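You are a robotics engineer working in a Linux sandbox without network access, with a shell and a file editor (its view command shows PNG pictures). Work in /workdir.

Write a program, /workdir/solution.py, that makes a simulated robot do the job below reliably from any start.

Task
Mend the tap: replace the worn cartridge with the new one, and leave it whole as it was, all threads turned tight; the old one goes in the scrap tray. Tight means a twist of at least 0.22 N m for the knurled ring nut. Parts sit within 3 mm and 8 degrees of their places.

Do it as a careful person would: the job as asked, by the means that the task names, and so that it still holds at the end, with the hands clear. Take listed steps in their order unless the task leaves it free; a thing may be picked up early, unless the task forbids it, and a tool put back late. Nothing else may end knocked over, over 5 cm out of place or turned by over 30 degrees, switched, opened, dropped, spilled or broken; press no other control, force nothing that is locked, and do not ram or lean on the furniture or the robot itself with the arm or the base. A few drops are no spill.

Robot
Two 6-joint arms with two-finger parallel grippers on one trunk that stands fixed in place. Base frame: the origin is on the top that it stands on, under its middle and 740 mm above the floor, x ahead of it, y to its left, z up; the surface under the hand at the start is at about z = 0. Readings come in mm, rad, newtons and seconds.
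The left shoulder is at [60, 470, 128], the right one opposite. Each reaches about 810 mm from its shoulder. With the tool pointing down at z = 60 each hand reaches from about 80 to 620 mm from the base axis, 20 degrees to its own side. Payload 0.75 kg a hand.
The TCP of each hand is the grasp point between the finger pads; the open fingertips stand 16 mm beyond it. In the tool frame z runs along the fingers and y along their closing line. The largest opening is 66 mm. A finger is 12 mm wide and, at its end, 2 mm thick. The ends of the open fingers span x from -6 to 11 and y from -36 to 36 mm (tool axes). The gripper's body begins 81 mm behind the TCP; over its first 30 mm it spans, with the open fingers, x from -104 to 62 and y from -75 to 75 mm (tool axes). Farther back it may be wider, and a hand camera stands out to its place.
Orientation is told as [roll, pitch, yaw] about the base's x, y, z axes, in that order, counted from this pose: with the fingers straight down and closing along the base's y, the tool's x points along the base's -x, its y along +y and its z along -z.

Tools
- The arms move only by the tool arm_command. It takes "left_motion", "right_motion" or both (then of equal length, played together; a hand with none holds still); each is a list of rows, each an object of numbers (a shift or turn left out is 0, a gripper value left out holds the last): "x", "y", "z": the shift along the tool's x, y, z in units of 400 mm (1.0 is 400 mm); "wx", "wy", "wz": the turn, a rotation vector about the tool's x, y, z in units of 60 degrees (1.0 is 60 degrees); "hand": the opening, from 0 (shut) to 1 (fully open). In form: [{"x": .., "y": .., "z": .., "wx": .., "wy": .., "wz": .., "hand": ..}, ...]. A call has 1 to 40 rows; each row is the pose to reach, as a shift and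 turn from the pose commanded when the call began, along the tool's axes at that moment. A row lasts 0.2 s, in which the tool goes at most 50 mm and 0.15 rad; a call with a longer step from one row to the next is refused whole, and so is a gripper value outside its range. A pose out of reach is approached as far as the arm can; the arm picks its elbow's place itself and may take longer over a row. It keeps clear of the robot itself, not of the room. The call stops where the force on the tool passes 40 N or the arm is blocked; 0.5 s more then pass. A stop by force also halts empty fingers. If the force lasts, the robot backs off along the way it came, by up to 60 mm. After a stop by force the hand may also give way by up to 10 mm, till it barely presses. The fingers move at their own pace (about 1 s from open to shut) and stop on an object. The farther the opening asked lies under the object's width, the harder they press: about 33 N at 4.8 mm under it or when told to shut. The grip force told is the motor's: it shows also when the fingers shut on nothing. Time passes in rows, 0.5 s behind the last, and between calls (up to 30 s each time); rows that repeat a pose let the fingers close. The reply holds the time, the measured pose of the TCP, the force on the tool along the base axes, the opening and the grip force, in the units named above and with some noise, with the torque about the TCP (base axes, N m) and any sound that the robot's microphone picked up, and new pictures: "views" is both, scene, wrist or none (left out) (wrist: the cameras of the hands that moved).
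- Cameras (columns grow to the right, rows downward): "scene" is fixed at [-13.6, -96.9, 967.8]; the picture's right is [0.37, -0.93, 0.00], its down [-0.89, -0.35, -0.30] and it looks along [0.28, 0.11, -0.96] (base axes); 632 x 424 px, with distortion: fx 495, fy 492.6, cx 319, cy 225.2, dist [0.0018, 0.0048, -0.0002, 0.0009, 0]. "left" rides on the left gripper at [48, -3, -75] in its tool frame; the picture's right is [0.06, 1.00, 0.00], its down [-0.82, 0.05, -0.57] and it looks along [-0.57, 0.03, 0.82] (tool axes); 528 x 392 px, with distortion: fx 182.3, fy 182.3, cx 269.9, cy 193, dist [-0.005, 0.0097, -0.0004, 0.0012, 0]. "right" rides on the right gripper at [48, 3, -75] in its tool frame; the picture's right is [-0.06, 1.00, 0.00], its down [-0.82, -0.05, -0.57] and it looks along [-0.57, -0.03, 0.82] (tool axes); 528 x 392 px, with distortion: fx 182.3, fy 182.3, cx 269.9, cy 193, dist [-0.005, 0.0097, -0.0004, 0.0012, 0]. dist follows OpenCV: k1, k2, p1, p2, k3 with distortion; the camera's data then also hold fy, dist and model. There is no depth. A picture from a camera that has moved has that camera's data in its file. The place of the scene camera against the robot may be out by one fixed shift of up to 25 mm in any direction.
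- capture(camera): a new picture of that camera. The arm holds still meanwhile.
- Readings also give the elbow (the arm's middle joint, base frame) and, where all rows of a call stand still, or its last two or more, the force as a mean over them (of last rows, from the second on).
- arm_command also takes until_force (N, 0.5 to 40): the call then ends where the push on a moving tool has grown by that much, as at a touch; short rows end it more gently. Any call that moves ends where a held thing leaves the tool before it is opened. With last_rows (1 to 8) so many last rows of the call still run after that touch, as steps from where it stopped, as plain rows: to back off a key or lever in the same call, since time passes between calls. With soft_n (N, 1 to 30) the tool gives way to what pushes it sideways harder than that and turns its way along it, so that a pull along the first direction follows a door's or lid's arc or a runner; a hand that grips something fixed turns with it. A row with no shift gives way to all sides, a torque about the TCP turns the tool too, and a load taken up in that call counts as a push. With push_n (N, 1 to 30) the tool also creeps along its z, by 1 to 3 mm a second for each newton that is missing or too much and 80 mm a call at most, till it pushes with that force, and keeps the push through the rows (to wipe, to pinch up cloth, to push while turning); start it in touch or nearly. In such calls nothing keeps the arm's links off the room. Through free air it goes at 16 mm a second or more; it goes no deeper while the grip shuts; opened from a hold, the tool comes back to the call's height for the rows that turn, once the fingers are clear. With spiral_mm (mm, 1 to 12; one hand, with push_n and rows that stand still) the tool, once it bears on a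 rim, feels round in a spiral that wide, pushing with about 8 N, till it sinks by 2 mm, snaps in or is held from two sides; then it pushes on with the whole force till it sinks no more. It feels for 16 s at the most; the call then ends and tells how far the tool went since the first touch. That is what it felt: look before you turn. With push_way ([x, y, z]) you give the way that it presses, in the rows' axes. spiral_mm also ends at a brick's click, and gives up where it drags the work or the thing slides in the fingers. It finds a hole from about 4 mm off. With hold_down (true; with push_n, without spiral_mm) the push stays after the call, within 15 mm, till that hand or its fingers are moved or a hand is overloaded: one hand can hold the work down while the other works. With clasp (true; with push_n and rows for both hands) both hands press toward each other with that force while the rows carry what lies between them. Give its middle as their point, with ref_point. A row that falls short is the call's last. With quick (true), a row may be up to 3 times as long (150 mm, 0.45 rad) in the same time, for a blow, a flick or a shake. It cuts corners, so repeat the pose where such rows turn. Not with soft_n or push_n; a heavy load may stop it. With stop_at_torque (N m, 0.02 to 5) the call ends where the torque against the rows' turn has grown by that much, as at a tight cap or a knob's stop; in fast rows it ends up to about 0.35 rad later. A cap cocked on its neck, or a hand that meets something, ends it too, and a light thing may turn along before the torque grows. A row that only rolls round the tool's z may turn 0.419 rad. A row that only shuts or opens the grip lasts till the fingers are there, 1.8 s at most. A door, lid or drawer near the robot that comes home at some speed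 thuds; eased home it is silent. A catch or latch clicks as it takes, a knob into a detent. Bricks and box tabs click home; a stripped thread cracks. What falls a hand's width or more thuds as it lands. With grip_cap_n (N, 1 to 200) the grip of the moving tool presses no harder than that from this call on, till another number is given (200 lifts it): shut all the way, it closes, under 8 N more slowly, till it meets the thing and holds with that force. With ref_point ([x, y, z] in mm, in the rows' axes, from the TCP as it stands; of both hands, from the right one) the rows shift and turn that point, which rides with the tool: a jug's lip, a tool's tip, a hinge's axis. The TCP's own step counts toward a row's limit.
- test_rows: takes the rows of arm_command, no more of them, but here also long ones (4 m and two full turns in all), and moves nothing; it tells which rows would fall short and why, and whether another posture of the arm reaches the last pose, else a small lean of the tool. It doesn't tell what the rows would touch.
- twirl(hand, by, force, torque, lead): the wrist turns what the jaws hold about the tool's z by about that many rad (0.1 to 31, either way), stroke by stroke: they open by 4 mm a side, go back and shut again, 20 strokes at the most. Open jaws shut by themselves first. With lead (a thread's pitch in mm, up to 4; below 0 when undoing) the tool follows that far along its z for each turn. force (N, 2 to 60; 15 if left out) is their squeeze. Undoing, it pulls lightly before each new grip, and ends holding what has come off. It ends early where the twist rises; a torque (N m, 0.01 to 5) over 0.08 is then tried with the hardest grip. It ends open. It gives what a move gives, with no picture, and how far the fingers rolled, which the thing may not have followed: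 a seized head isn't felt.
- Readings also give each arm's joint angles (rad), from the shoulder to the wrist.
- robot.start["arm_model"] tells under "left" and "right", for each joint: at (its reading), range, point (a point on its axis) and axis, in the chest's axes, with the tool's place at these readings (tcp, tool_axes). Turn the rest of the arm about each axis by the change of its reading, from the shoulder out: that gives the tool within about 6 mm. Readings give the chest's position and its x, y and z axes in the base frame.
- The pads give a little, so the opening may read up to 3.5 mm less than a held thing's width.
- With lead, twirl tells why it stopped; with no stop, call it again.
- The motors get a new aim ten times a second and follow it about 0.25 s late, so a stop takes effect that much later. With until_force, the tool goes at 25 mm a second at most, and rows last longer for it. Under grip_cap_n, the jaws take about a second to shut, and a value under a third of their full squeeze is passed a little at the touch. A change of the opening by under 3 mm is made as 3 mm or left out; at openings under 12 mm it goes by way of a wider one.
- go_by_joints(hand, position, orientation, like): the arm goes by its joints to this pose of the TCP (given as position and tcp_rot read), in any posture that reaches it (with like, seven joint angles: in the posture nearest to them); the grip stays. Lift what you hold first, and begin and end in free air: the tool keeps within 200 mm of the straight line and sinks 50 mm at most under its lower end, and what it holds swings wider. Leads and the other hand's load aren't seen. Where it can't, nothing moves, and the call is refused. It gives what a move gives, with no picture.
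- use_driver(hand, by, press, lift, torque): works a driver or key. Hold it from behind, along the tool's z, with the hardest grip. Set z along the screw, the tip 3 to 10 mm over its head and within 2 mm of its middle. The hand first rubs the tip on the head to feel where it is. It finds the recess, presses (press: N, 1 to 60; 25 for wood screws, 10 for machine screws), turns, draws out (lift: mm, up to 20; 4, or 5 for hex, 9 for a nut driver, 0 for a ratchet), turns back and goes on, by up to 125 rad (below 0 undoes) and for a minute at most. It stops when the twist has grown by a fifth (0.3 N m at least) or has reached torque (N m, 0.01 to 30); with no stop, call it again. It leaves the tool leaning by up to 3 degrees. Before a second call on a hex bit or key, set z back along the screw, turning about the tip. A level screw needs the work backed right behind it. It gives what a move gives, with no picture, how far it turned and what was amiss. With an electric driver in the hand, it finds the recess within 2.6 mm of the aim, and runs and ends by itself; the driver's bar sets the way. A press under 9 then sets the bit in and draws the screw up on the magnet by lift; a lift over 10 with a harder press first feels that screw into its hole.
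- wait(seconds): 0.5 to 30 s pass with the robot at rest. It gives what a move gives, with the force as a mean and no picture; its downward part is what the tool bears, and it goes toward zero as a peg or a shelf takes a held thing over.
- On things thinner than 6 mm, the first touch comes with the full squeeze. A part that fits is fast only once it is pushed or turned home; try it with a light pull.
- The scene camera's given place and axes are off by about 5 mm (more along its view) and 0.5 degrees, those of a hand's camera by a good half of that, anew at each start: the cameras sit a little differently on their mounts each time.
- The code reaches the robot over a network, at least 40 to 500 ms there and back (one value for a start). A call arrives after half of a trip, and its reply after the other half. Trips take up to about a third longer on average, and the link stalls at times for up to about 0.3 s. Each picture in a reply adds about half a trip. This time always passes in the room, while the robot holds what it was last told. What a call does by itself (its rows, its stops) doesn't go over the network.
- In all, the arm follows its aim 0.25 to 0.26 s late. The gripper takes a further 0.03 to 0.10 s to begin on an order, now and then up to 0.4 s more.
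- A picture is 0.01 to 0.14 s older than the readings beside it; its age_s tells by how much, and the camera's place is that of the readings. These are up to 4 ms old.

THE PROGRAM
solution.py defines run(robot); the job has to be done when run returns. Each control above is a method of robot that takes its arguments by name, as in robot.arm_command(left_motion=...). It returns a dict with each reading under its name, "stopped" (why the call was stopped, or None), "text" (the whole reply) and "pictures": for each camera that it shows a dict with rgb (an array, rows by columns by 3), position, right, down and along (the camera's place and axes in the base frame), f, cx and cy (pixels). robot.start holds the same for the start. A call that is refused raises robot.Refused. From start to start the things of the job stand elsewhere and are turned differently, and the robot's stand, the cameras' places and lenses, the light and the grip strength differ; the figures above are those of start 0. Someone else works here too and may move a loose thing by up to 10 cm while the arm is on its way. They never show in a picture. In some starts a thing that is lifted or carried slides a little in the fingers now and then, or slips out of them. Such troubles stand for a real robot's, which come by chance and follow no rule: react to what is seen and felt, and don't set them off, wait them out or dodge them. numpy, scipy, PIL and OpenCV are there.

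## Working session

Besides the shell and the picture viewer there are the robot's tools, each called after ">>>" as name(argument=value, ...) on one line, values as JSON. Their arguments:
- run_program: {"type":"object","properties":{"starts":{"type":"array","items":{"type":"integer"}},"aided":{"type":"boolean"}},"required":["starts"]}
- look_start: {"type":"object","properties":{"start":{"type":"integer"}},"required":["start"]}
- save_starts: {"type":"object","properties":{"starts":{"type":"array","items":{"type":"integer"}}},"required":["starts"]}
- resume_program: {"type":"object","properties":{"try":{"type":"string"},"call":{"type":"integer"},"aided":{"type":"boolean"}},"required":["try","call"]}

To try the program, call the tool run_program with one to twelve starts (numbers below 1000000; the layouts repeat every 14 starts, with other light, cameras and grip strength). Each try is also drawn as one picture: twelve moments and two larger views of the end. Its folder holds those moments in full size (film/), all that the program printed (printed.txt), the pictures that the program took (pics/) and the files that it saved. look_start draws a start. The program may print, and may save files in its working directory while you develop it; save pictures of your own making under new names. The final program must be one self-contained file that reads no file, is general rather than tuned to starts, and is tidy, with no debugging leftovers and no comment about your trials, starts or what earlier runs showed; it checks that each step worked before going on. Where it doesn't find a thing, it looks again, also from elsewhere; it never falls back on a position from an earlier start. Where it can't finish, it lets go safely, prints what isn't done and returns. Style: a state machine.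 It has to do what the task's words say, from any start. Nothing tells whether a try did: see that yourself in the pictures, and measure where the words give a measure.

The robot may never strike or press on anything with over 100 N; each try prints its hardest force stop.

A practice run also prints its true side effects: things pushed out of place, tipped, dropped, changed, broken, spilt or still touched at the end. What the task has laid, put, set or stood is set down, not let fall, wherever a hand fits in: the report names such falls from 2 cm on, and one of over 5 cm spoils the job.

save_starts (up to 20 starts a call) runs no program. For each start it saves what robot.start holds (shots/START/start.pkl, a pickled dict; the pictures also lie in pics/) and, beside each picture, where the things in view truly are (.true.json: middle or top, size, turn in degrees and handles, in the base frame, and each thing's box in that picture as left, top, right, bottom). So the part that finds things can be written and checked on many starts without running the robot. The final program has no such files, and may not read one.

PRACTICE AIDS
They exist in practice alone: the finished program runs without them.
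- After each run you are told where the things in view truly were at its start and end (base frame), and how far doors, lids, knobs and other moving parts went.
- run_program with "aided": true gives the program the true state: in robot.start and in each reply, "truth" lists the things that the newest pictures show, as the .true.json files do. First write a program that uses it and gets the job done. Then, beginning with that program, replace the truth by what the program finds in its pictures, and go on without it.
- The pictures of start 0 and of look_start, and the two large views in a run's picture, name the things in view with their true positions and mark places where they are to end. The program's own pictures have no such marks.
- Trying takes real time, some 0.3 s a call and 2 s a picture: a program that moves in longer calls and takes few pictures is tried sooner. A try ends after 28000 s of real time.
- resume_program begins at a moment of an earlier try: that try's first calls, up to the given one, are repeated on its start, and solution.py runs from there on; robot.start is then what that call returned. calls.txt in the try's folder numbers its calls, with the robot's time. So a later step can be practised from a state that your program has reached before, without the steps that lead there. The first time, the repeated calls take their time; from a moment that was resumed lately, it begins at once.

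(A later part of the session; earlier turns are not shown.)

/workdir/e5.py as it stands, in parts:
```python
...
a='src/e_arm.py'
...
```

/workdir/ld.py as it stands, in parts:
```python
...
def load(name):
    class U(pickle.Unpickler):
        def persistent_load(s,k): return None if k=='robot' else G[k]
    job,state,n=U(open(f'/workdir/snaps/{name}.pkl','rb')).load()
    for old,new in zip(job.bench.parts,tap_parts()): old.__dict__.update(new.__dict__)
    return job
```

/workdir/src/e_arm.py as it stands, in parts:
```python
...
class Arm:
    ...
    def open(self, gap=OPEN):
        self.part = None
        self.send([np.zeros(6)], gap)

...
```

>>> run_program(starts=[0,1,5,6], aided=true)

```text
start 0: the program ran to its end; ended at 2273 s after 508 calls; force stops 0; side effects: none; picture: runs/033_start0/film.png
truly, at the start (base frame, mm): new cartridge middle [325.0, 1.0, 31.0], turned 120.0 degrees; chrome shroud middle [215.0, 50.0, 99.0], turned -90.0 degrees; tap lever middle [215.0, 18.0, 137.0], turned -90.0 degrees; scrap tray top [212.0, -259.0, 4.0], turned -172.0 degrees; scrap tray middle [212.0, -259.0, 15.0], turned -172.0 degrees; mixer tap leaflet middle [569.0, -110.0, 133.0], turned -110.0 degrees
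truly, at the end (base frame, mm): new cartridge middle [325.0, 1.0, 31.0], turned 120.0 degrees; chrome shroud middle [215.0, 50.0, 99.0], turned -90.0 degrees; tap lever middle [239.0, 217.0, 17.0], turned 74.0 degrees; worn cartridge middle [215.0, 50.0, 109.0], turned -90.0 degrees; scrap tray top [212.0, -259.0, 4.0], turned -172.0 degrees; scrap tray middle [212.0, -259.0, 15.0], turned -172.0 degrees
Dropped lever off 81 lean 4 from 151
Setback: the lever is not where it was
Setback: the lever is not where it was
Setback: the lever is not where it was
Setback: the lever is not where it was
Setback: the lever is not where it was
Not done: these are not in their places: worn cartridge, new cartridge, ring nut, shroud, lever.
cpu 1116

start 1: the program ran to its end; ended at 271 s after 105 calls; force stops 5, the hardest at 58 N; side effects: none; picture: runs/033_start1/film.png
truly, at the start (base frame, mm): new cartridge middle [130.0, -47.0, 31.0], turned 175.0 degrees; chrome shroud middle [165.0, 100.0, 99.0], turned -90.0 degrees; tap lever middle [165.0, 68.0, 137.0], turned -90.0 degrees; scrap tray top [122.0, -197.0, 4.0], turned -130.0 degrees; mixer tap leaflet middle [412.0, -135.0, 133.0], turned -75.0 degrees; scrap tray middle [122.0, -197.0, 15.0], turned -130.0 degrees
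truly, at the end (base frame, mm): new cartridge middle [130.0, -47.0, 31.0], turned 175.0 degrees; chrome shroud middle [165.0, 100.0, 99.0], turned -90.0 degrees; tap lever middle [323.0, 175.0, 13.0], turned -104.0 degrees; worn cartridge middle [165.0, 100.0, 109.0], turned -90.0 degrees; scrap tray top [122.0, -197.0, 4.0], turned -130.0 degrees; scrap tray middle [122.0, -197.0, 15.0], turned -130.0 degrees; mixer tap leaflet middle [412.0, -135.0, 133.0], turned -75.0 degrees
Dropped lever off 112 lean 2 from 108
Setback: the lever is not where it was
Setback: the left arm stopped in row 6 (left hand): the force on the tool passed its limit at 49 N (the readings are from after the stop); the commanded pose is now the measured one
Setback: the left arm stopped in row 15 (left hand): the force on the tool passed its limit at 48 N (the readings are from after the stop); the commanded pose is now the measured one
Setback: the left arm stopped in row 15 (left hand): the force on the tool passed its limit at 58 N (the readings are from after the stop); the commanded pose is now the measured one
Setback: the left arm stopped in row 15 (left hand): the force on the tool passed its limit at 48 N (the readings are from after the stop); the commanded pose is now the measured one
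Setback: the left arm stopped in row 15 (left hand): the force on the tool passed its limit at 49 N (the readings are from after the stop); the commanded pose is now the measured one
Not done: these are not in their places: worn cartridge, new cartridge, ring nut, shroud, lever.
cpu 44

start 5: the program ran to its end; ended at 4297 s after 911 calls; force stops 0; side effects: none; picture: runs/033_start5/film.png
truly, at the start (base frame, mm): new cartridge middle [305.0, 24.0, 31.0], turned 59.0 degrees; chrome shroud middle [215.0, -50.0, 99.0], turned -90.0 degrees; tap lever middle [215.0, -82.0, 137.0], turned -90.0 degrees; scrap tray top [225.0, -400.0, 4.0], turned -90.0 degrees; scrap tray middle [225.0, -400.0, 15.0], turned -90.0 degrees; mixer tap leaflet middle [471.0, -168.0, 133.0], turned -89.0 degrees
truly, at the end (base frame, mm): new cartridge middle [305.0, 24.0, 31.0], turned 59.0 degrees; chrome shroud middle [215.0, -50.0, 99.0], turned -90.0 degrees; tap lever middle [346.0, -107.0, 17.0], turned -56.0 degrees; worn cartridge middle [215.0, -50.0, 109.0], turned -90.0 degrees; scrap tray top [225.0, -400.0, 4.0], turned -90.0 degrees; scrap tray middle [225.0, -400.0, 15.0], turned -90.0 degrees; mixer tap leaflet middle [471.0, -168.0, 133.0], turned -89.0 degrees
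Dropped lever off 42 lean 5 from 142
Setback: the lever is not where it was
Setback: the right arm fell short of its goal
Setback: the lever is not where it was
Setback: the lever is not where it was
Setback: the lever is not where it was
Setback: the lever is not where it was
Not done: these are not in their places: worn cartridge, new cartridge, ring nut, shroud, lever.
cpu 1959

start 6: the program ran to its end; ended at 3134 s after 690 calls; force stops 0; side effects: none; picture: runs/033_start6/film.png
truly, at the start (base frame, mm): new cartridge middle [175.0, -190.0, 31.0], turned -55.0 degrees; chrome shroud middle [215.0, -50.0, 99.0], turned -90.0 degrees; tap lever middle [215.0, -82.0, 137.0], turned -90.0 degrees; scrap tray top [225.0, -400.0, 4.0], turned -90.0 degrees; scrap tray middle [225.0, -400.0, 15.0], turned -90.0 degrees; mixer tap leaflet middle [484.0, -307.0, 133.0], turned -87.0 degrees
truly, at the end (base frame, mm): new cartridge middle [175.0, -190.0, 31.0], turned -55.0 degrees; chrome shroud middle [215.0, -50.0, 99.0], turned -90.0 degrees; tap lever middle [321.0, 16.0, 17.0], turned 167.0 degrees; worn cartridge middle [215.0, -50.0, 109.0], turned -90.0 degrees; scrap tray top [225.0, -400.0, 4.0], turned -90.0 degrees; scrap tray middle [225.0, -400.0, 15.0], turned -90.0 degrees; mixer tap leaflet middle [484.0, -307.0, 133.0], turned -87.0 degrees
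Setback: the lever slipped in the fingers
Setback: the lever is not where it was
Setback: the lever is not found on the table
Setback: the lever is not where it was
Setback: the lever is not found on the table
Setback: the lever is not where it was
Setback: the left arm fell short of its goal
Setback: the left arm fell short of its goal
Setback: the right arm fell short of its goal
Not done: these are not in their places: worn cartridge, new cartridge, ring nut, shroud, lever.
cpu 1488
```

```bash
cd /workdir; cat fd.sh; ./fd.sh 033_start0 "Dropped lever" 45 | cut -c1-150
```

```text
#!/bin/bash
# fd.sh RUN PATTERN [n]: states and fits only
n=$(grep -n "$2" runs/$1/debug.txt | head -1 | cut -d: -f1); sed -n "$n,\$p" runs/$1/debug.txt | grep "=====\|find_\|limit\|blocked" | grep -v " choose \| deliver " | head -${3:-30} | sed -E 's/ +/ /g; s/===== //; s/rise 0 //; s/share \[[^]]*\] //; s/ cartridge//; s/yaw [-0-9.]* //' | cut -c1-${4:-170}
Dropped lever off 81 lean 4 from 151
74 s recover lever
77 s take_off lever
 find_on_tap ['lever'] [222.8 54. 141. ] axis [ -0. 0. 100.] 4v 163 rise 15.74 score 0.04 ('TRUE', [239.0, 217.0, 17.0], 90)
96 s missing lever
Setback: the lever is not where it was
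96 s recover lever
101 s search lever
 find_changed [array([456., 597., 0.]), array([ 267., -513., 0.]), array([ 360., -384., 0.])]
 find_part ['lever'] None
 find_part ['lever'] None
 find_part ['lever'] None
 find_part ['lever'] None
 find_part ['lever'] None
 find_part ['lever'] None
 find_part ['lever'] None
 find_part ['lever'] None
 find_part ['lever'] [ 444.3 -275.9 -2.7] axis [ -0. -0. 100.] 1v 112 score 0.03 ('TRUE', [239.0, 217.0, 17.0], 90)
 find_part ['lever'] None
 find_part ['lever'] None
 find_part ['lever'] None
 find_part ['lever'] [250.2 199.9 28.1] axis [ 21. 0. -98.] 1v 72 score 0.42 ('TRUE', [239.0, 217.0, 17.0], 90)
 find_part ['lever'] [237.7 190.4 24.3] axis [ -1. 1. -100.] 3v 108 score 0.3 ('TRUE', [239.0, 217.0, 17.0], 90)
 find_part ['lever'] [ -65.3 -201.5 33. ] axis [-27. -95. -18.] 1v 108 score 0.25 ('TRUE', [239.0, 217.0, 17.0], 90)
 find_part ['lever'] [ 477.6 -100. 10.4] axis [ -4. -1. 100.] 1v 156 score 0.2 ('TRUE', [239.0, 217.0, 17.0], 90)
 find_part ['lever'] [183.4 0.6 25. ] axis [ 0. -0. -100.] 1v 102 score 0.25 ('TRUE', [239.0, 217.0, 17.0], 90)
 find_part ['lever'] [256.1 102.9 -3.8] axis [ -0. -0. 100.] 1v 144 score 0.21 ('TRUE', [239.0, 217.0, 17.0], 90)
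 find_part ['lever'] [190.5 61.4 30.8] axis [ -0. 0. -100.] 1v 62 score 0.19 ('TRUE', [239.0, 217.0, 17.0], 90)
 find_part ['lever'] [ 441.1 -191.7 33.5] axis [ 10. -0. -99.] 1v 66 score 0.25 ('TRUE', [239.0, 217.0, 17.0], 90)
 find_part ['lever'] [259.2 69.6 26.2] axis [ -0. 0. -100.] 1v 85 score 0.28 ('TRUE', [239.0, 217.0, 17.0], 90)
 find_part ['lever'] [257.2 103.5 0.1] axis [ 0. 0. 100.] 1v 151 score 0.24 ('TRUE', [239.0, 217.0, 17.0], 90)
 find_part ['lever'] [260.3 66.5 37.3] axis [ 0. 5. -100.] 1v 74 score 0.25 ('TRUE', [239.0, 217.0, 17.0], 90)
 find_part ['lever'] [200.8 3.7 6. ] axis [ 0. -0. 100.] 1v 114 score 0.21 ('TRUE', [239.0, 217.0, 17.0], 90)
 find_part ['lever'] [ 430.8 -249.9 34.8] axis [ 22. -18. -96.] 1v 123 score 0.22 ('TRUE', [239.0, 217.0, 17.0], 90)
 find_part ['lever'] [-76.8 38.5 29.5] axis [ 0. -0. -100.] 1v 122 score 0.32 ('TRUE', [239.0, 217.0, 17.0], 90)
 find_part ['lever'] [243.3 35.9 7.2] axis [-14. 3. 99.] 1v 74 score 0.32 ('TRUE', [239.0, 217.0, 17.0], 90)
 find_part ['lever'] [258.2 9.1 28.3] axis [ -0. -1. -100.] 3v 91 score 0.2 ('TRUE', [239.0, 217.0, 17.0], 90)
 find_part ['lever'] [ 473.8 -131. 6.8] axis [ -0. -0. 100.] 1v 133 score 0.26 ('TRUE', [239.0, 217.0, 17.0], 90)
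 find_part ['lever'] [261.5 4.1 15.7] axis [-96. 25. -12.] 1v 120 score 0.27 ('TRUE', [239.0, 217.0, 17.0], 90)
 find_part ['lever'] [244.5 107.4 28.5] axis [ -0. 0. -100.] 1v 123 score 0.22 ('TRUE', [239.0, 217.0, 17.0], 90)
 find_part ['lever'] [187.5 106.9 31.6] axis [ -6. -1. -100.] 1v 113 score 0.31 ('TRUE', [239.0, 217.0, 17.0], 90)
 find_part ['lever'] [189.3 95.7 18.5] axis [ 0. -0. -100.] 3v 108 score 0.17 ('TRUE', [239.0, 217.0, 17.0], 90)
 find_part ['lever'] [220.1 120.8 27.3] axis [ 1. 13. -99.] 1v 119 score 0.23 ('TRUE', [239.0, 217.0, 17.0], 90)
 find_part ['lever'] [258.8 107.9 31. ] axis [ -8. -2. -100.] 1v 117 score 0.39 ('TRUE', [239.0, 217.0, 17.0], 90)
 find_part ['lever'] [257.2 66.4 23.8] axis [ -1. -0. -100.] 3v 73 score 0.22 ('TRUE', [239.0, 217.0, 17.0], 90)
```

```bash
cd /workdir && ./fd.sh 033_start1 "Dropped lever" 22 | cut -c1-150; grep -a -n "passed its limit" -B7 runs/033_start1/debug.txt | cut -c1-200 | head -24
```

```text
Dropped lever off 112 lean 2 from 108
85 s recover lever
88 s take_off lever
 find_on_tap ['lever'] [166.4 101.8 121.3] axis [ -0. 0. 100.] 4v 163 rise -2.89 score 0.05 ('TRUE', [250.0, 114.0, 13.0], 180)
110 s missing lever
Setback: the lever is not where it was
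110 s recover lever
115 s search lever
 find_changed [array([255., 87., 0.]), array([432., 528., 0.]), array([252., 132., 0.])]
 find_part ['lever'] [253.2 86.2 25.1] axis [ -3. 1. -100.] 3v 107 score 0.7 ('TRUE', [250.0, 114.0, 13.0], 180)
138 s fetch lever
 find_again ['lever'] [253.2 82.7 24.9] axis [ -1. -1. -100.] 1v 123 score 0.57 ('TRUE', [250.0, 114.0, 13.0], 180)
 find_held ['lever'] [-3.9 -0.2 -4.9] axis [75. 0. 66.] 1v 97 score 0.12 ('TRUE', [250.0, 115.0, 31.0], 180)
182 s park lever
 find_held ['lever'] [-0.2 -0.2 -9.3] axis [72. 1. 70.] 1v 91 score 0.37 ('TRUE', [294.0, 156.0, 83.0], 92)
210 s fetch lever
85 216.8 go<travel<fetch l 6 [54.4 3. 70.2] 0 | [253. 148.2 131.2] 28 F [0. 1.7 4.1] Tz -0.25 gap 66.0 stopped in row 6 (left hand): the force on the 
Setback: the left arm stopped in row 6 (left hand): the force on the tool passed its limit at 49 N (the readings are from after the stop); the command
217 s recover lever
219 s fetch lever
89 227.9 go<travel<fetch l 15 [-14.7 14.2 71. ] 1 | [252.5 148.6 130.4] 27 F [0.5 1.7 1.4] Tz -0.14 gap 66.0 stopped in row 15 (left hand): the force 
Setback: the left arm stopped in row 15 (left hand): the force on the tool passed its limit at 48 N (the readings are from after the stop); the comman
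130-80 205.7 step<shift<set_down<park l 7 [-8.5  1.1 17.6] 0 {'until_force': 5} | [300.2 179.5  20.1] 30  F [-1.3  1.8 -0.5] Tz 0.1 gap 39.4 stopped in row 5 (left hand): FORCE; the commanded pose now
131-81 206.8 open<let_go<set_down<park l 1 [0. 0. 0.] 0  | [299.9 179.7  20.2] 31  F [-2.7  1.7 -1. ] Tz 0.12 gap 57.4  
132-82 208.8 go<let_go<set_down<park l 6 [  3.6  -5.1 -90.2] 1  | [328.1 196.4  94.6] 31  F [ 0.  -0.6 -5.3] Tz 0.08 gap 57.4  
133-83 209.9 open<let_go<set_down<park l 1 [0. 0. 0.] 0  | [329.  196.5  95.4] 31  F [ 2.9 -3.8 -4. ] Tz 0.05 gap 66.0  
134-=====    210 s  choose lever
135-=====    210 s  fetch lever
136-84 214.8 go<travel<fetch l 18 [104.9   6.1  -0.4] 3  | [251.2 151.7 156.6] 29  F [-2.2  7.3 -1.1] Tz -0.07 gap 66.0  
137:85 216.8 go<travel<fetch l 6 [54.4  3.  70.2] 0  | [253.  148.2 131.2] 28  F [0.  1.7 4.1] Tz -0.25 gap 66.0 stopped in row 6 (left hand): the force on the tool passed its limit at 49 N (the readi
138:===== Setback: the left arm stopped in row 6 (left hand): the force on the tool passed its limit at 49 N (the readings are from after the stop); the commanded pose is now the measured one
139-=====    217 s  recover lever
140-86 217.8 open<recover l 1 [0. 0. 0.] 0  | [252.9 148.4 130.9] 28  F [0.5 1.2 1.6] Tz -0.15 gap 66.0  stops so far: 1, the hardest at 49 N
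141-87 219.2 go<recover l 3 [ -1.   -0.1 -34.9] 0  | [232.4 138.2 149. ] 28  F [ 0.9 -0.2 -4.4] Tz -0.16 gap 66.0  stops so far: 1, the hardest at 49 N
142-=====    219 s  choose lever
143-=====    219 s  fetch lever
144-88 224.1 go<travel<fetch l 18 [ 1.5 -4.6 20.4] -2  | [242.7 147.8 124.1] 29  F [ 0.3 -1.  -4.9] Tz 0.06 gap 66.0  stops so far: 1, the hardest at 49 N
145:89 227.9 go<travel<fetch l 15 [-14.7  14.2  71. ] 1  | [252.5 148.6 130.4] 27  F [0.5 1.7 1.4] Tz -0.14 gap 66.0 stopped in row 15 (left hand): the force on the tool passed its limit at 48 N (the 
146:===== Setback: the left arm stopped in row 15 (left hand): the force on the tool passed its limit at 48 N (the readings are from after the stop); the commanded pose is now the measured one
147-=====    228 s  recover lever
148-90 228.9 open<recover l 1 [0. 0. 0.] 0  | [252.4 148.7 130.3] 28  F [0.9 2.2 1. ] Tz -0.19 gap 66.0  stops so far: 2, the hardest at 49 N
149-91 230.2 go<recover l 3 [ -0.9  -0.1 -34.9] 0  | [233.  138.4 148.1] 28  F [ 0.2 -0.6 -3.5] Tz -0.16 gap 66.0  stops so far: 2, the hardest at 49 N
150-=====    230 s  choose lever
151-=====    230 s  fetch lever
152-92 235.1 go<travel<fetch l 18 [ 0.9 -4.6 19.7] -2  | [242.9 146.1 124.5] 29  F [ 1.  -1.6 -3.9] Tz -0.02 gap 66.0  stops so far: 2, the hardest at 49 N
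153:93 238.9 go<travel<fetch l 15 [-14.4  14.3  71. ] 0  | [253.9 148.1 131.3] 27  F [-0.6  0.6  2.4] Tz -0.18 gap 66.0 stopped in row 15 (left hand): the force on the tool passed its limit at 58 N (t
```

```bash
cd /workdir && cat pic.py zoom.py mont.py t9.py t16.py harvest.py | cut -c1-220; grep -a -n "look<look<views_over<search\|look<look<fetch" runs/033_start0/debug.txt | head -14 | cut -c1-140
```

```text
"pic.py RUN CALL [CALL..]: pictures of those calls (debug.txt numbers), with the fits' edge points -> v/a.png"
import sys,pickle,numpy as np,cv2
G={};exec(''.join(open(f'/workdir/src/{f}').read() for f in('a_geom.py','b_edges.py')),G)
def tile(run,call,scale=1.5,marks=True):
    log,fits=pickle.load(open(f'/workdir/runs/{run}/log.pkl','rb'))
    first=int([l for l in open(f'/workdir/runs/{run}/debug.txt') if l[:1].isdigit()][0].split()[0])
    rep=log[call-first+1][2];d=list(rep['pictures'].values())[0];P=G['Picture'](d)
    im=cv2.resize(np.array(d['rgb'],np.uint8)[:392,:528,::-1].copy(),None,fx=scale,fy=scale,interpolation=cv2.INTER_CUBIC)
    for n,name,pts,fr,good in fits:
        if n==call and marks and len(pts):
            for p,g in zip(P.project(G['carry'](fr,pts)),good): cv2.circle(im,tuple(int(v) for v in (p+.5)*scale),1,(0,255,255) if g else (255,0,255),-1)
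    cv2.putText(im,f'{run} {call}',(4,16),0,.5,(255,255,255));return im
if __name__=='__main__':
    ims=[];run=None
    for a in sys.argv[1:]:
        if '_' in a: run=a
        else: ims.append(tile(run,int(a),1.5 if len(sys.argv)<5 else 1.2))
    while len(ims)%2 and len(ims)>1: ims.append(ims[0]*0)
    cv2.imwrite('/workdir/v/a.png',np.vstack([np.hstack(ims[i:i+2]) for i in range(0,len(ims),2)]))
"zoom.py RUN CALL ...: zoom on the last fit of that call -> v/a.png"
import sys,pickle,numpy as np,cv2
from pic import G
def z(run,call,S=300):
    log,fits=pickle.load(open(f'/workdir/runs/{run}/log.pkl','rb'))
    first=int([l for l in open(f'/workdir/runs/{run}/debug.txt') if l[:1].isdigit()][0].split()[0])
    d=list(log[call-first+1][2]['pictures'].values())[0];P=G['Picture'](d)
    n,name,pts,fr,good=[f for f in fits if f[0]==call][-1];px=P.project(G['carry'](fr,pts))
    c=(px.min(0)+px.max(0))/2;k=S/((px.max(0)-px.min(0)).max()+20)
    M=np.array([[k,0,S/2-k*c[0]],[0,k,S/2-k*c[1]]]);im=cv2.warpAffine(np.array(d['rgb'],np.uint8)[...,::-1].copy(),M,(S,S),flags=cv2.INTER_CUBIC);b=im.copy()
    for p,g in zip(px@M[:,:2].T+M[:,2],good): cv2.circle(b,tuple(int(round(v)) for v in p),1,(0,255,255) if g else (255,0,255),-1)
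    cv2.putText(im,f'{run} {call}',(4,12),0,.4,(255,255,255));return np.vstack([im,b])
if __name__=='__main__':
    ims=[]
    for a in sys.argv[1:]:
        if '_' in a: run=a
        else: ims.append(z(run,int(a),380 if len(sys.argv)<8 else 300))
    cv2.imwrite('/workdir/v/a.png',np.hstack(ims))
import sys,glob
from PIL import Image,ImageDraw
def mont(files,out,cols=3,scale=1.0,crop=None):
    ims=[]
    for f in files:
        im=Image.open(f).convert('RGB') if isinstance(f,str) else Image.fromarray(f)
        if crop: im=im.crop(crop)
        im=im.resize((int(im.width*scale),int(im.height*scale)),Image.LANCZOS)
        if isinstance(f,str): ImageDraw.Draw(im).text((2,2),f.split('/')[-1],fill=(255,255,0))
        ims.append(im)
    w=max(i.width for i in ims);h=max(i.height for i in ims)
    cols=min(cols,len(ims))
    W=Image.new('RGB',(w*cols,h*((len(ims)+cols-1)//cols)))
    for j,im in enumerate(ims): W.paste(im,((j%cols)*w,(j//cols)*h))
    W.save(out)
if __name__=='__main__':
    cols=int(sys.argv[1]);scale=float(sys.argv[2]);crop=None if sys.argv[3]=='-' else tuple(map(int,sys.argv[3].split(',')))
    mont(sys.argv[4:],'/workdir/v/a.png',cols,scale,crop)
import sys,pickle
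import numpy as np
G={'__name__':'x'};exec(compile(''.join(open(f).read() for f in sorted(__import__('glob').glob('/workdir/src/*.py'))),'sol','exec'),G);globals().update({k:v for k,v in G.items() if k[:2]!='__'})
np.set_printoptions(precision=2,suppress=True,linewidth=200)
def snap(name):
    class U(pickle.Unpickler):
        def persistent_load(s,k): return None if k=='robot' else G[k]
    job,state,n=U(open(f'/workdir/snaps/{name}.pkl','rb')).load()
    for old,new in zip(job.bench.parts,tap_parts()): old.__dict__.update(new.__dict__)
    return job
_snap=snap
def snap(name):
    job=_snap(name);job.bench.__dict__.setdefault('shoulders',[a.chain.shoulder for a in job.arms]);return job
import glob
PARTS={p.name:p for p in tap_parts()}
def cases(fn,part=None,who=None,runs='*'):
    for f in sorted(glob.glob(f'/workdir/data/{runs}.pkl')):
        for c in pickle.load(open(f,'rb')):
            if c['fn']==fn and (part is None or part in c['part']) and who in(None,c['who']):
                v=View(Picture(c['pic']),c['place'],c['tool'],c['gap']);v.screens=[(PARTS.get(k) or G[k],f) for k,f in c['screens']]
                c['view']=v;c['part']=PARTS[c['part']];c['id']=f"{c['run']} {c['call']}"
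                c['true']=next((t for k,t in c['truth'].items() if c['part'].name.split()[0 if 'cart' in c['part'].name else -1] in k),None)
                yield c
def draw(view,fit,S=240,label=''):
    P=view.picture;px=P.project(carry(fit.frame,fit.edges.points))
    c=(px.min(0)+px.max(0))/2;k=S/((px.max(0)-px.min(0)).max()+24)
    M=np.array([[k,0,S/2-k*c[0]],[0,k,S/2-k*c[1]]]);b=cv2.warpAffine(np.array(P.rgb,np.uint8)[...,::-1].copy(),M,(S,S),flags=cv2.INTER_CUBIC)
    for p,g in zip(px@M[:,:2].T+M[:,2],fit.good): cv2.circle(b,tuple(int(round(v)) for v in p),1,(0,255,255) if g else (255,0,255),-1)
    cv2.putText(b,label,(4,12),0,.4,(255,255,255));return b
def sheet(ims,n=5):
    while len(ims)%n: ims.append(ims[0]*0)
    cv2.imwrite('/workdir/v/a.png',np.vstack([np.hstack(ims[i:i+n]) for i in range(0,len(ims),n)]))
def refind(c):
    a=c['args'];v=c['view']
    if a[0].ndim==2: return find_part([v],c['part'],*a)
    cells=np.any([(lambda d:(d>140)&(d<600))(np.linalg.norm(TABLE_CELLS[...,:2]-(60,y),axis=-1)) for y in(470,-470)],0)&cells_near(a[0],a[1])&~cells_near(c['tap'][:3,3],36)
    for x,y,r,top in c['fixtures']:
        if r==12 and top==40: cells&=(TABLE_CELLS[...,0]<x-10)|(np.abs(TABLE_CELLS[...,1]-y)>12)
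        elif r!=12: cells&=~cells_near(np.array([x,y,0]),r+10)
    for s,f in v.screens:
        if isinstance(s,Part) and s is not c['part'] and f[2,3]<40: cells&=~cells_near(carry(f,s.middle),30)
    return find_part([v],c['part'],cells,len(a)>2 and a[2])
from t9 import *
import json
from PIL import Image
def tensor(P,s=1.0):
    gy,gx=np.gradient(P.smooth,axis=(0,1))
    return cv2.GaussianBlur(np.dstack([(gx*gx).sum(-1),(gx*gy).sum(-1),(gy*gy).sum(-1)]),(0,0),s)
def align(view,fit,s=1.0):
    px,n=fit.edges.seen(view.picture,fit.frame);J=sample(tensor(view.picture,s),px)
    return (J[:,0]*n[:,0]**2+2*J[:,1]*n[:,0]*n[:,1]+J[:,2]*n[:,1]**2)/(J[:,0]+J[:,2]+1e-6)
def sup(view,fit,th,s=1.0):
    f=copy.copy(fit);f.good=fit.good&(align(view,fit,s)>th);return view.support(f)
def filepic(run,name):
    d=json.load(open(f'/workdir/runs/{run}/pics/{name}.json'));d['rgb']=np.array(Image.open(f'/workdir/runs/{run}/pics/{name}.png').convert('RGB'));return Picture(d)
if __name__=='__main__':
    rows={}
    for c in cases('find_on_tap'):
        f=find_on_tap(c['view'],c['part'],*c['args'])
        if f is None: continue
        v=c['view'];r=[f.share(),sup(v,f,.8),sup(v,f,.9),sup(v,f,.95)]
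        if f.crooked or c['run'].startswith('028') and c['call']>100: print(c['id'],c['part'].name,f.crooked,np.array(r),c['true'] and (c['true']['centre'],c['true']['tilt']))
        else: rows.setdefault(c['part'].name,[]).append(r)
    for k,r in rows.items(): r=np.array(r);print(k,len(r),'min',r.min(0),'p10',np.percentile(r,10,axis=0),'med',np.median(r,0))
    P=filepic('027_start107','146_left');v=View(P,P.place);w=PARTS['worn cartridge']
    for n in('132_left','146_left'):
        P=filepic('027_start107',n);v=View(P,P.place)
        box=find_boxes(v,120,100,8,SLATE,1)[0][1];best=None
        for q in range(4):
            g=box@upright((0,0,0),q*np.pi/2)
            for dx in (-10,0,10):
                t=v.fit(tap_pieces([])[:1],pose((dx,0,0))@g,g,[8,8,15,2,2,6],(8,5,3,2));t=v.fit(tap_pieces([]),t.pose,t.pose,[4,4,8,3,3,2],(6,4,3,2,1.5))
                if abs(wrap(heading(t.pose[:3,0])+np.pi/2))<.5 and (best is None or t.good.sum()>best.good.sum()): best=t
        print(n,best.pose[:3,3],best.share(0),best.share(1));tap=best.pose;v.screens=[(PLATE,tap),(BODY,tap)];seat=tap@upright(78*UP)
        guess=v.best_of(alone(w),seat,shifted(seat,np.arange(-2,22,1.0)[:,None]*UP));a=v.fit(alone(w),guess,guess,[0.4,0.4,3,0.5,0.5,8]);b=fit_hanging(v,w,seat)
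        for f in(a,b): print('  ',(inverse(seat)@f.pose)[:3,3],(inverse(seat)@f.pose)[:3,2],np.array([f.share(),sup(v,f,.8),sup(v,f,.9),sup(v,f,.95)]))
    sheet([draw(v,a,400),draw(v,b,400)],2)
"harvest.py RUN..: replays runs, keeps the arguments of the finders with the truth -> data/RUN.pkl"
import sys,os,pickle,io,contextlib
from replay import *
os.makedirs('/workdir/data',exist_ok=True)
for run in sys.argv[1:]:
    d='/workdir/runs/'+run;code=open(d+'/solution.py').read();G={'__name__':'x'}
    os.chdir('/tmp');exec(compile(code,'sol','exec'),G);r=Fake(d);out=[]
    def wrap(name):
        old=G[name]
        def f(view,*a,**k):
            res=old(view,*a,**k);b=G['_JOB'][0].bench
            key=lambda s: getattr(s,'name',None) or next(k for k,v in G.items() if v is s)
            pics=G['_JOB'][0].link.readings['pictures'];pic=[p for p in pics.values() if np.array_equal(np.asarray(p['rgb'],np.float32),view.picture.rgb)]
            if pic: out.append(dict(fn=name,call=G['_N'][0],run=run,pic=pic[0],place=view.place,tool=view.tool,gap=view.gap,screens=[(key(s),f) for s,f in view.screens],
                part=a[0].name,args=a[1:],pose=res and res.pose,share=res and res.share(),truth={k:dict(v) for k,v in G['_TRUTH'].items()},tap=b.tap,fixtures=list(b.fixtures),stack=[p.name for p in b.stack],who=sys._getf
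            return res
        G[name]=f
    for n in('find_part','find_on_tap','find_held'): wrap(n)
    G['open']=lambda *a,**k: open(*a,**k) if 'snaps' in a[0] else io.BytesIO()
    with contextlib.redirect_stdout(io.StringIO()):
        try: G['run'](r)
        except End: pass
    pickle.dump(out,open(f'/workdir/data/{run}.pkl','wb'));print(run,len(out),r.i,len(r.log))
94:53 110.1 look<look<views_over<search l 1 [0. 0. 0.] 0  | [433.1 587.8  96.1] 18  F [-7.  -2.9 -0.3] Tz -0.03 gap 66.0  
97:55 114.9 look<look<views_over<search l 1 [0. 0. 0.] 0  | [455.9 617.   98. ] -86  F [-8.3 -2.9 -1.3] Tz 0.04 gap 66.0  
101:58 123.2 look<look<views_over<search l 1 [0. 0. 0.] 0  | [466.2 578.9  98.7] 121  F [ 5.6  1.8 -1.2] Tz 0.02 gap 66.0  
108:63 137.8 look<look<views_over<search r 1 [0. 0. 0.] 0  | [ 243.9 -505.6   97.4] -12  F [1.1 0.3 3.6] Tz 0.05 gap 66.0  
111:65 142.7 look<look<views_over<search r 1 [0. 0. 0.] 0  | [ 278.3 -494.    99.7] -115  F [-4.6 -0.1 -2.4] Tz -0.01 gap 66.0  
115:68 150.9 look<look<views_over<search r 1 [0. 0. 0.] 0  | [ 267.7 -533.2  100.9] 92  F [-4.7  2.1 -1.2] Tz -0.07 gap 66.0  
119:70 155.7 look<look<views_over<search r 1 [0. 0. 0.] 0  | [ 340.3 -393.6   98.2] 16  F [-5.5 -1.3 -1.9] Tz 0.02 gap 66.0  
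122:72 161.2 look<look<views_over<search r 1 [0. 0. 0.] 0  | [ 359.8 -364.8  100.9] -87  F [-6.1 -3.3 -1.6] Tz -0.04 gap 66.0  
126:75 169.6 look<look<views_over<search r 1 [0. 0. 0.] 0  | [ 370.1 -400.2   99.9] 119  F [-6.6 -1.1 -1.4] Tz -0.01 gap 66.0  
135:81 194.1 look<look<views_over<search l 1 [0. 0. 0.] 0  | [241.2 217.9  93.4] -54  F [0.1 0.2 3.7] Tz -0.04 gap 66.0  
137:83 198.7 look<look<views_over<search l 1 [0. 0. 0.] 0  | [271.2 208.2 101. ] -157  F [-4.   5.7 -1.2] Tz -0.01 gap 66.0  
140:86 206.9 look<look<views_over<search l 1 [0. 0. 0.] 0  | [241.6 184.6  99.8] 48  F [ 1.7 -1.4  0.3] Tz -0.08 gap 66.0  
193:125 450.6 look<look<views_over<search r 1 [0. 0. 0.] 0  | [292.5   8.2  98.5] 151  F [-3.9 -7.5 -1.2] Tz 0.0 gap 66.0  
195:127 453.6 look<look<views_over<search r 1 [0. 0. 0.] 0  | [298.8  53.   99.5] -164  F [ -7.2 -15.3  -2.6] Tz -0.04 gap 66.0  
```

```bash
cd /workdir && sed -n 1,219p src/b_edges.py
```

```text
# ---------------------------------------------------------------- fitting edges

ANY = (0.0, 0.0, 0.0)
BRIGHTER = (0.3, 0.5, 0.2)
GREENER = (-1.0, 2.0, -1.0)


class Edges:
    """Points on the edges of a shape, each with its direction and the colour change that is expected
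    on crossing it from left to right in the picture's sense (ANY if that is not known)."""

    def __init__(self, points, tangents, change=ANY, label=0):
        self.points = np.asarray(points, float).reshape(-1, 3)
        self.tangents = np.array(np.broadcast_to(tangents, self.points.shape), float)
        self.change = np.array(np.broadcast_to(change, self.points.shape), float)
        self.label = np.array(np.broadcast_to(label, len(self.points)))

    def __add__(self, other):
        return Edges(*(np.concatenate([getattr(self, key), getattr(other, key)])
                       for key in ("points", "tangents", "change", "label")))

    def __getitem__(self, keep):
        return Edges(self.points[keep], self.tangents[keep], self.change[keep], self.label[keep])

    def __len__(self):
        return len(self.points)

    def seen(self, picture, frame):
        """Pixels and unit normals of the points, for the shape at frame in the camera's axes."""
        pixels = picture.project(carry(frame, self.points))
        ahead = picture.project(carry(frame, self.points + 0.1 * self.tangents)) - pixels
        ahead /= np.linalg.norm(ahead, axis=1)[:, None] + 1e-9
        return pixels, np.c_[ahead[:, 1], -ahead[:, 0]]


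def line(a, b, count, change=ANY, label=0, span=(0.06, 0.94)):
    a, b = np.asarray(a, float), np.asarray(b, float)
    return Edges(a + np.linspace(*span, count)[:, None] * (b - a), (b - a) / norm(b - a), change, label)


def ring(radius, z, count=48, change=ANY, label=0):
    a = np.linspace(0, 2 * np.pi, count, endpoint=False)
    return Edges(np.c_[radius * np.cos(a), radius * np.sin(a), np.full(count, z)],
                 np.c_[np.sin(a), -np.cos(a), np.zeros(count)], change, label)


def hidden(points, eye, solids):
    """Which points are hidden from the eye, or nearly, by upright cylinders (x, y, radius, bottom, top)."""
    out = np.zeros(len(points), bool)
    way = eye - points
    rise = np.where(np.abs(way[:, 2]) < 1e-6, 1e-6, way[:, 2])
    length = np.linalg.norm(way, axis=1)
    for x, y, radius, bottom, top in solids:
        flat = points[:, :2] - (x, y)
        a, b = (bottom + 0.8 - points[:, 2]) / rise, (top - 0.8 - points[:, 2]) / rise
        first, last = np.maximum(np.minimum(a, b), 0), np.minimum(np.maximum(a, b), 1)
        t = np.clip(-(flat * way[:, :2]).sum(1) / ((way[:, :2] ** 2).sum(1) + 1e-9), first, last)
        margin = np.clip(0.06 * t * length - 1.5, -0.8, 2.5)
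        out |= (last > first) & (np.linalg.norm(flat + t[:, None] * way[:, :2], axis=1) < radius + margin)
    return out


def contrast(picture, pixels, normals, change, half=0.6):
    """How strongly the picture changes across the edge points, in the way that is expected."""
    step = sample(picture.smooth, pixels + half * normals) - sample(picture.smooth, pixels - half * normals)
    strength = np.where(change.any(-1), (step * change).sum(-1), np.sqrt((step ** 2).mean(-1)))
    return strength if picture.heed is None else strength * sample(picture.heed, pixels)


def find_edges(picture, pixels, normals, change, reach):
    """The offset along each normal to the best edge within reach, and that edge's strength."""
    offsets = np.arange(-reach - 1, reach + 1.01, 0.25)
    profile = contrast(picture, pixels[:, None] + normals[:, None] * offsets[:, None], normals[:, None],
                       change[:, None])
    peak = np.zeros_like(profile, bool)
    peak[:, 1:-1] = (profile[:, 1:-1] >= profile[:, :-2]) & (profile[:, 1:-1] >= profile[:, 2:])
    merit = np.where(peak & (np.abs(offsets) <= reach), profile, 0) * np.exp(-0.7 * (offsets / reach) ** 2)
    best = merit.argmax(1)
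    strength = np.where(merit.max(1) > 0, profile[np.arange(len(best)), best], 0)
    weight = np.maximum(profile - 0.7 * strength[:, None], 0) * (np.abs(offsets - offsets[best][:, None]) <= 1)
    return (weight * offsets).sum(1) / (weight.sum(1) + 1e-9), strength


class Fit:
    """A shape laid over a picture.  frame_of(x) is its pose in the camera's axes for some parameters x, and
    edges_of(pose) are its edges in view.  good tells which of their points lie on an edge of the picture."""

    def __init__(self, picture, frame_of, edges_of):
        self.picture, self.frame_of, self.edges_of = picture, frame_of, edges_of

    def match(self, x, reach, faint=3.0):
        """Pairs each point with the picture's best edge within reach."""
        self.edges = self.edges_of(self.frame_of(x))
        pixels, self.normals = self.edges.seen(self.picture, self.frame_of(x))
        offset, strength = find_edges(self.picture, pixels, self.normals, self.edges.change, reach)
        self.targets, self.trust = pixels + self.normals * offset[:, None], np.clip(strength / faint - 1, 0, 1)

    def misses(self, x):
        return ((self.picture.project(carry(self.frame_of(x), self.edges.points)) - self.targets) * self.normals).sum(1)

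    def conclude(self, x):
        self.frame, self.good = self.frame_of(x), (self.trust > 0.3) & (np.abs(self.misses(x)) < 0.9)
        del self.frame_of, self.edges_of

    def share(self, *labels):
        chosen = np.isin(self.edges.label, labels) if labels else np.ones(len(self.good), bool)
        return float(self.good[chosen].mean()) if chosen.sum() >= 8 else 0.0

    def count(self, *labels):
        return int((self.good & np.isin(self.edges.label, labels)).sum())

    def support(self):
        """How well the picture bears the fit out, 0 to 1.  Only edges that run the right way count, points that
        fall together count as one, and edges that are all parallel count for little."""
        grain = sample(self.picture.grain, self.targets).reshape(-1, 2, 2)
        across = np.einsum("ni,nij,nj->n", self.normals, grain, self.normals) / (np.einsum("nii->n", grain) + 1e-6)
        _, cell, counts = np.unique(self.targets // 2.5, axis=0, return_inverse=True, return_counts=True)
        weights = self.good * np.clip((across - 0.7) / 0.2, 0, 1) / counts[cell.ravel()]
        least, most = np.linalg.eigvalsh(self.normals.T * weights @ self.normals)
        return float(weights.sum() / max(len(counts), 40) * min(1, 4 * least / (most + 1e-6)))


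def fit_edges(fits, spread, reaches, x=None):
    """Finds the parameters at which the edges of some fits lie on their pictures' edges.  spread tells how far
    from zero each parameter is expected to be."""
    spread = np.asarray(spread, float)
    x = np.zeros(len(spread)) if x is None else np.array(x, float)

    def misses(y):
        return np.concatenate([fit.misses(y) for fit in fits])

    for reach in reaches:
        for fit in fits:
            fit.match(x, reach)
        trust = np.concatenate([fit.trust for fit in fits])
        for width in (reach, reach / 2, reach / 3):
            miss = misses(x)
            slope = np.array([misses(x + 1e-3 * step) - miss for step in np.diag(spread)]).T / 1e-3
            weight = trust / (1 + (miss / width) ** 2) ** 2 / 0.7 ** 2
            x -= spread * np.linalg.solve(slope.T * weight @ slope + np.eye(len(x)), slope.T @ (weight * miss) + x / spread)
    for fit in fits:
        fit.conclude(x)


def merits(picture, edges, frames, half=1.5, enough=25.0):
    """How well the edges match the picture at each of many poses."""
    frames = np.asarray(frames)
    axes = frames[:, :3, :3].transpose(0, 2, 1)
    points = edges.points @ axes + frames[:, None, :3, 3]
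    pixels = picture.project(points)
    ahead = picture.project(points + 0.1 * edges.tangents @ axes) - pixels
    ahead /= np.linalg.norm(ahead, axis=-1, keepdims=True) + 1e-9
    normals = np.stack([ahead[..., 1], -ahead[..., 0]], -1)
    values = contrast(picture, pixels, normals, edges.change[None], half)
    return (np.tanh(values / enough) * picture.holds(pixels)).mean(1)


def grid(*axes):
    return np.stack(np.meshgrid(*axes, indexing="ij"), -1).reshape(-1, len(axes))


def steps(limit, size):
    return np.arange(-round(limit / size), round(limit / size) + 1) * size


def shifted(frame, shifts):
    """Many copies of a pose, shifted along the outer axes."""
    frames = np.repeat(frame[None], len(shifts), 0)
    frames[:, :3, 3] += shifts
    return frames


# ---------------------------------------------------------------- the fingers

OPEN = 66.0
# Corners of a finger's outline in the tool frame; y counts outwards from the gripping face.
FINGER = np.array([[22.9, 13.6, -39.7], [8.9, 0.0, 15.1], [-1.4, 0.0, 15.2], [-13.3, 0.0, -56.3]])


def finger_corners(gap, side):
    return (FINGER + [0, gap / 2, 0]) * [1, side, 1]


def finger_edges(gap):
    edges = None
    for side in (-1, 1):
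        outer, tip_near, tip_far, root = finger_corners(gap, side)
        change = -side * np.array(BRIGHTER)
        for piece in (line(outer, tip_near, 20, change, span=(0.2, 0.95)),
                      line(tip_near, tip_far, 5, change, span=(0.25, 0.75)),
                      line(tip_far, root, 30, change, span=(0.03, 0.8))):
            edges = piece if edges is None else edges + piece
    return edges


def fit_mount(picture, stated, gap):
    """The camera's true pose on the hand, from the outline of the open fingers; None if it isn't seen."""
    edges = finger_edges(gap)
    shifts = grid(steps(9, 1.5), steps(9, 1.5), steps(14, 2))
    frames = shifted(inverse(stated), -shifts @ stated[:3, :3])
    start = shifts[merits(picture, edges, frames, 3.0).argmax()]
    fit = Fit(picture, lambda x: inverse(moved(stated, x)), lambda frame: edges)
    fit_edges([fit], [3, 3, 5] + [0.4 * DEG] * 3, (6, 4, 2.5, 1.5), np.r_[start, 0, 0, 0])
    return inverse(fit.frame) if fit.share() > 0.75 else None


def behind_fingers(picture, mount, gap, pixels, margin=3):
    """Which pixels the fingers cover, or lie too close to them."""
    out = np.zeros(len(pixels), bool)
    for side in (-1, 1):
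        corners = picture.project(carry(inverse(mount), finger_corners(gap, side)))
        inside = np.ones(len(pixels), bool)
        for a, b in zip(corners, corners[1:]):
            normal = np.array([b[1] - a[1], a[0] - b[0]]) / norm(b - a)
            inside &= -side * (pixels - a) @ normal < margin
        out |= inside
    return out
```

```bash
cd /workdir && grep -a "capture" runs/033_start0/debug.txt | head -3 | cut -c1-100; python3 pic.py 033_start0 81 83 86 48; for s in 5 6; do grep -a "TRUE" runs/033_start$s/debug.txt | tail -1 | cut -c1-200; done
```

```text
3 capture {'camera': 'scene'} scene_view<survey
50 capture {'camera': 'scene'} scene_view<leads<search
97 capture {'camera': 'scene'} scene_view<views_round<leads<search
       find_part ['lever'] [339.8 -78.8  -1.1] axis [  0.  -0. 100.] 1v yaw -54.9 share [0.46] 159 rise 0 score 0.27 ('TRUE', [346.0, -107.0, 17.0], 90)
       find_part ['lever'] [ 393.2 -193.3   21.2] axis [   2.   -2. -100.] 3v yaw -85.3 share [0.5] 113 rise 0 score 0.16 ('TRUE', [321.0, 16.0, 17.0], 90)Traceback (most recent call last):
  File "/workdir/pic.py", line 17, in <module>
    else: ims.append(tile(run,int(a),1.5 if len(sys.argv)<5 else 1.2))
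                     ~~~~^^^^^^^^^^^^^^^^^^^^^^^^^^^^^^^^^^^^^^^^^^^^
  File "/workdir/pic.py", line 7, in tile
    rep=log[call-first+1][2];d=list(rep['pictures'].values())[0];P=G['Picture'](d)
                               ~~~~~~~~~~~~~~~~~~~~~~~~~~~~~~^^^
IndexError: list index out of range
```

View /workdir/v/a.png

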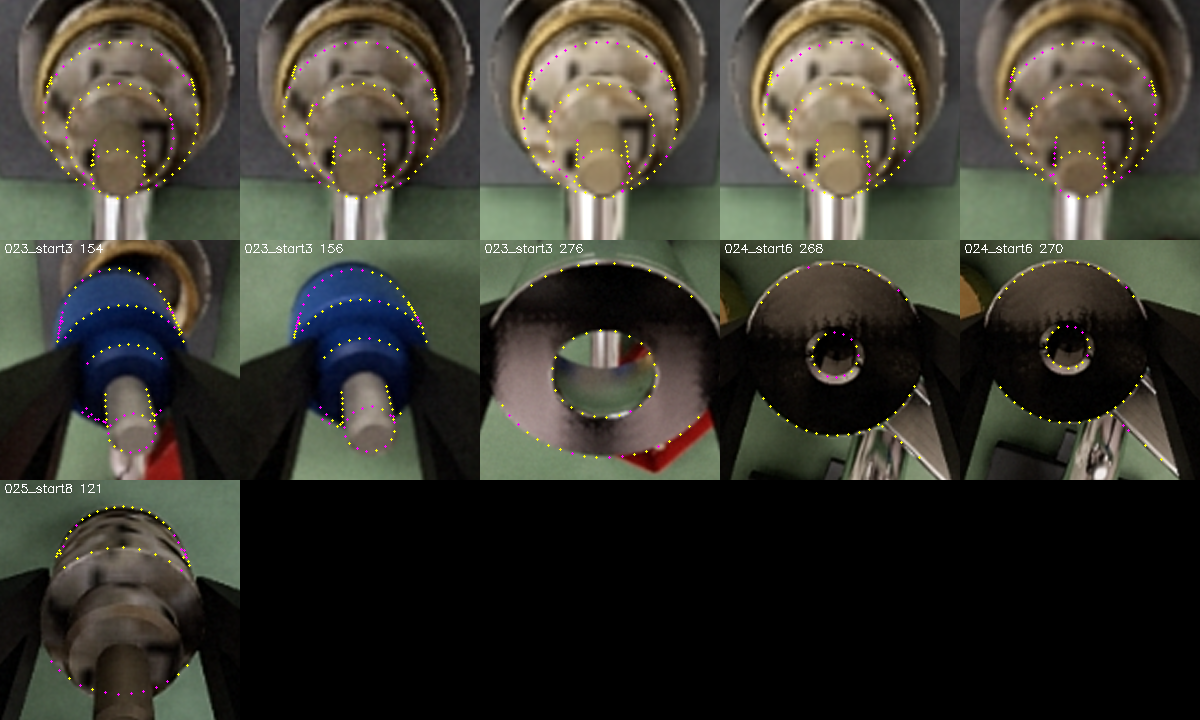

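```bash
cd /workdir && python3 pic.py 033_start0 81 83 86 50
```

```text
(no output)
```

View /workdir/v/a.png

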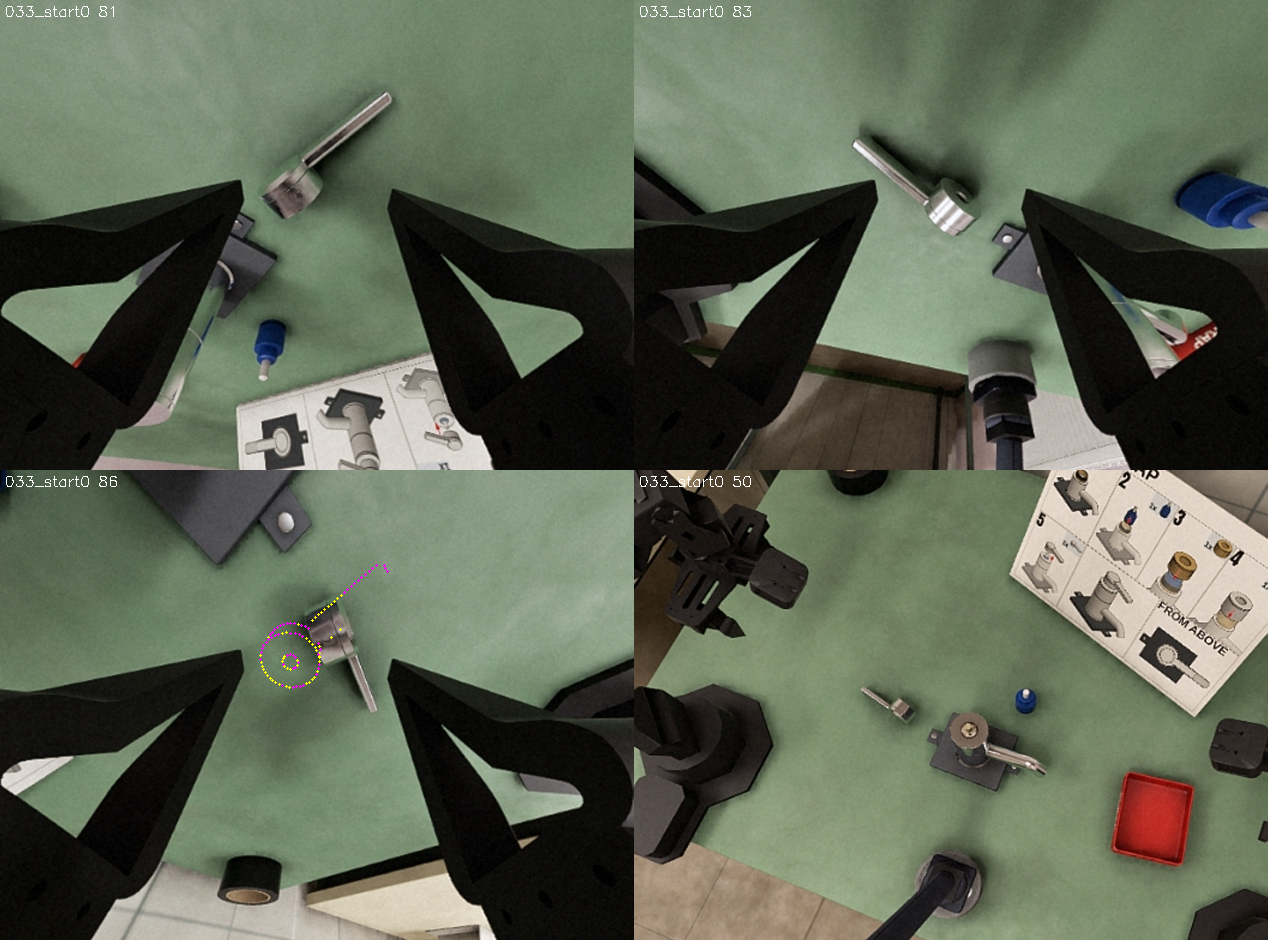

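```bash
cd /workdir && cat > t21.py <<'E'
import pickle,numpy as np,cv2
def im(run,call):
    log,fits=pickle.load(open(f'/workdir/runs/{run}/log.pkl','rb'))
    return np.array(list(log[call][2]['pictures'].values())[0]['rgb'],np.uint8)[...,::-1]
out=[]
for c,(x,y) in ((81,(272,128)),(83,(236,152)),(86,(283,150))):
    out.append(cv2.resize(im('033_start0',c)[y-70:y+70,x-70:x+70],None,fx=3.2,fy=3.2,interpolation=cv2.INTER_CUBIC))
cv2.imwrite('v/a.png',np.hstack(out))
E
python3 t21.py
```

```text
(no output)
```

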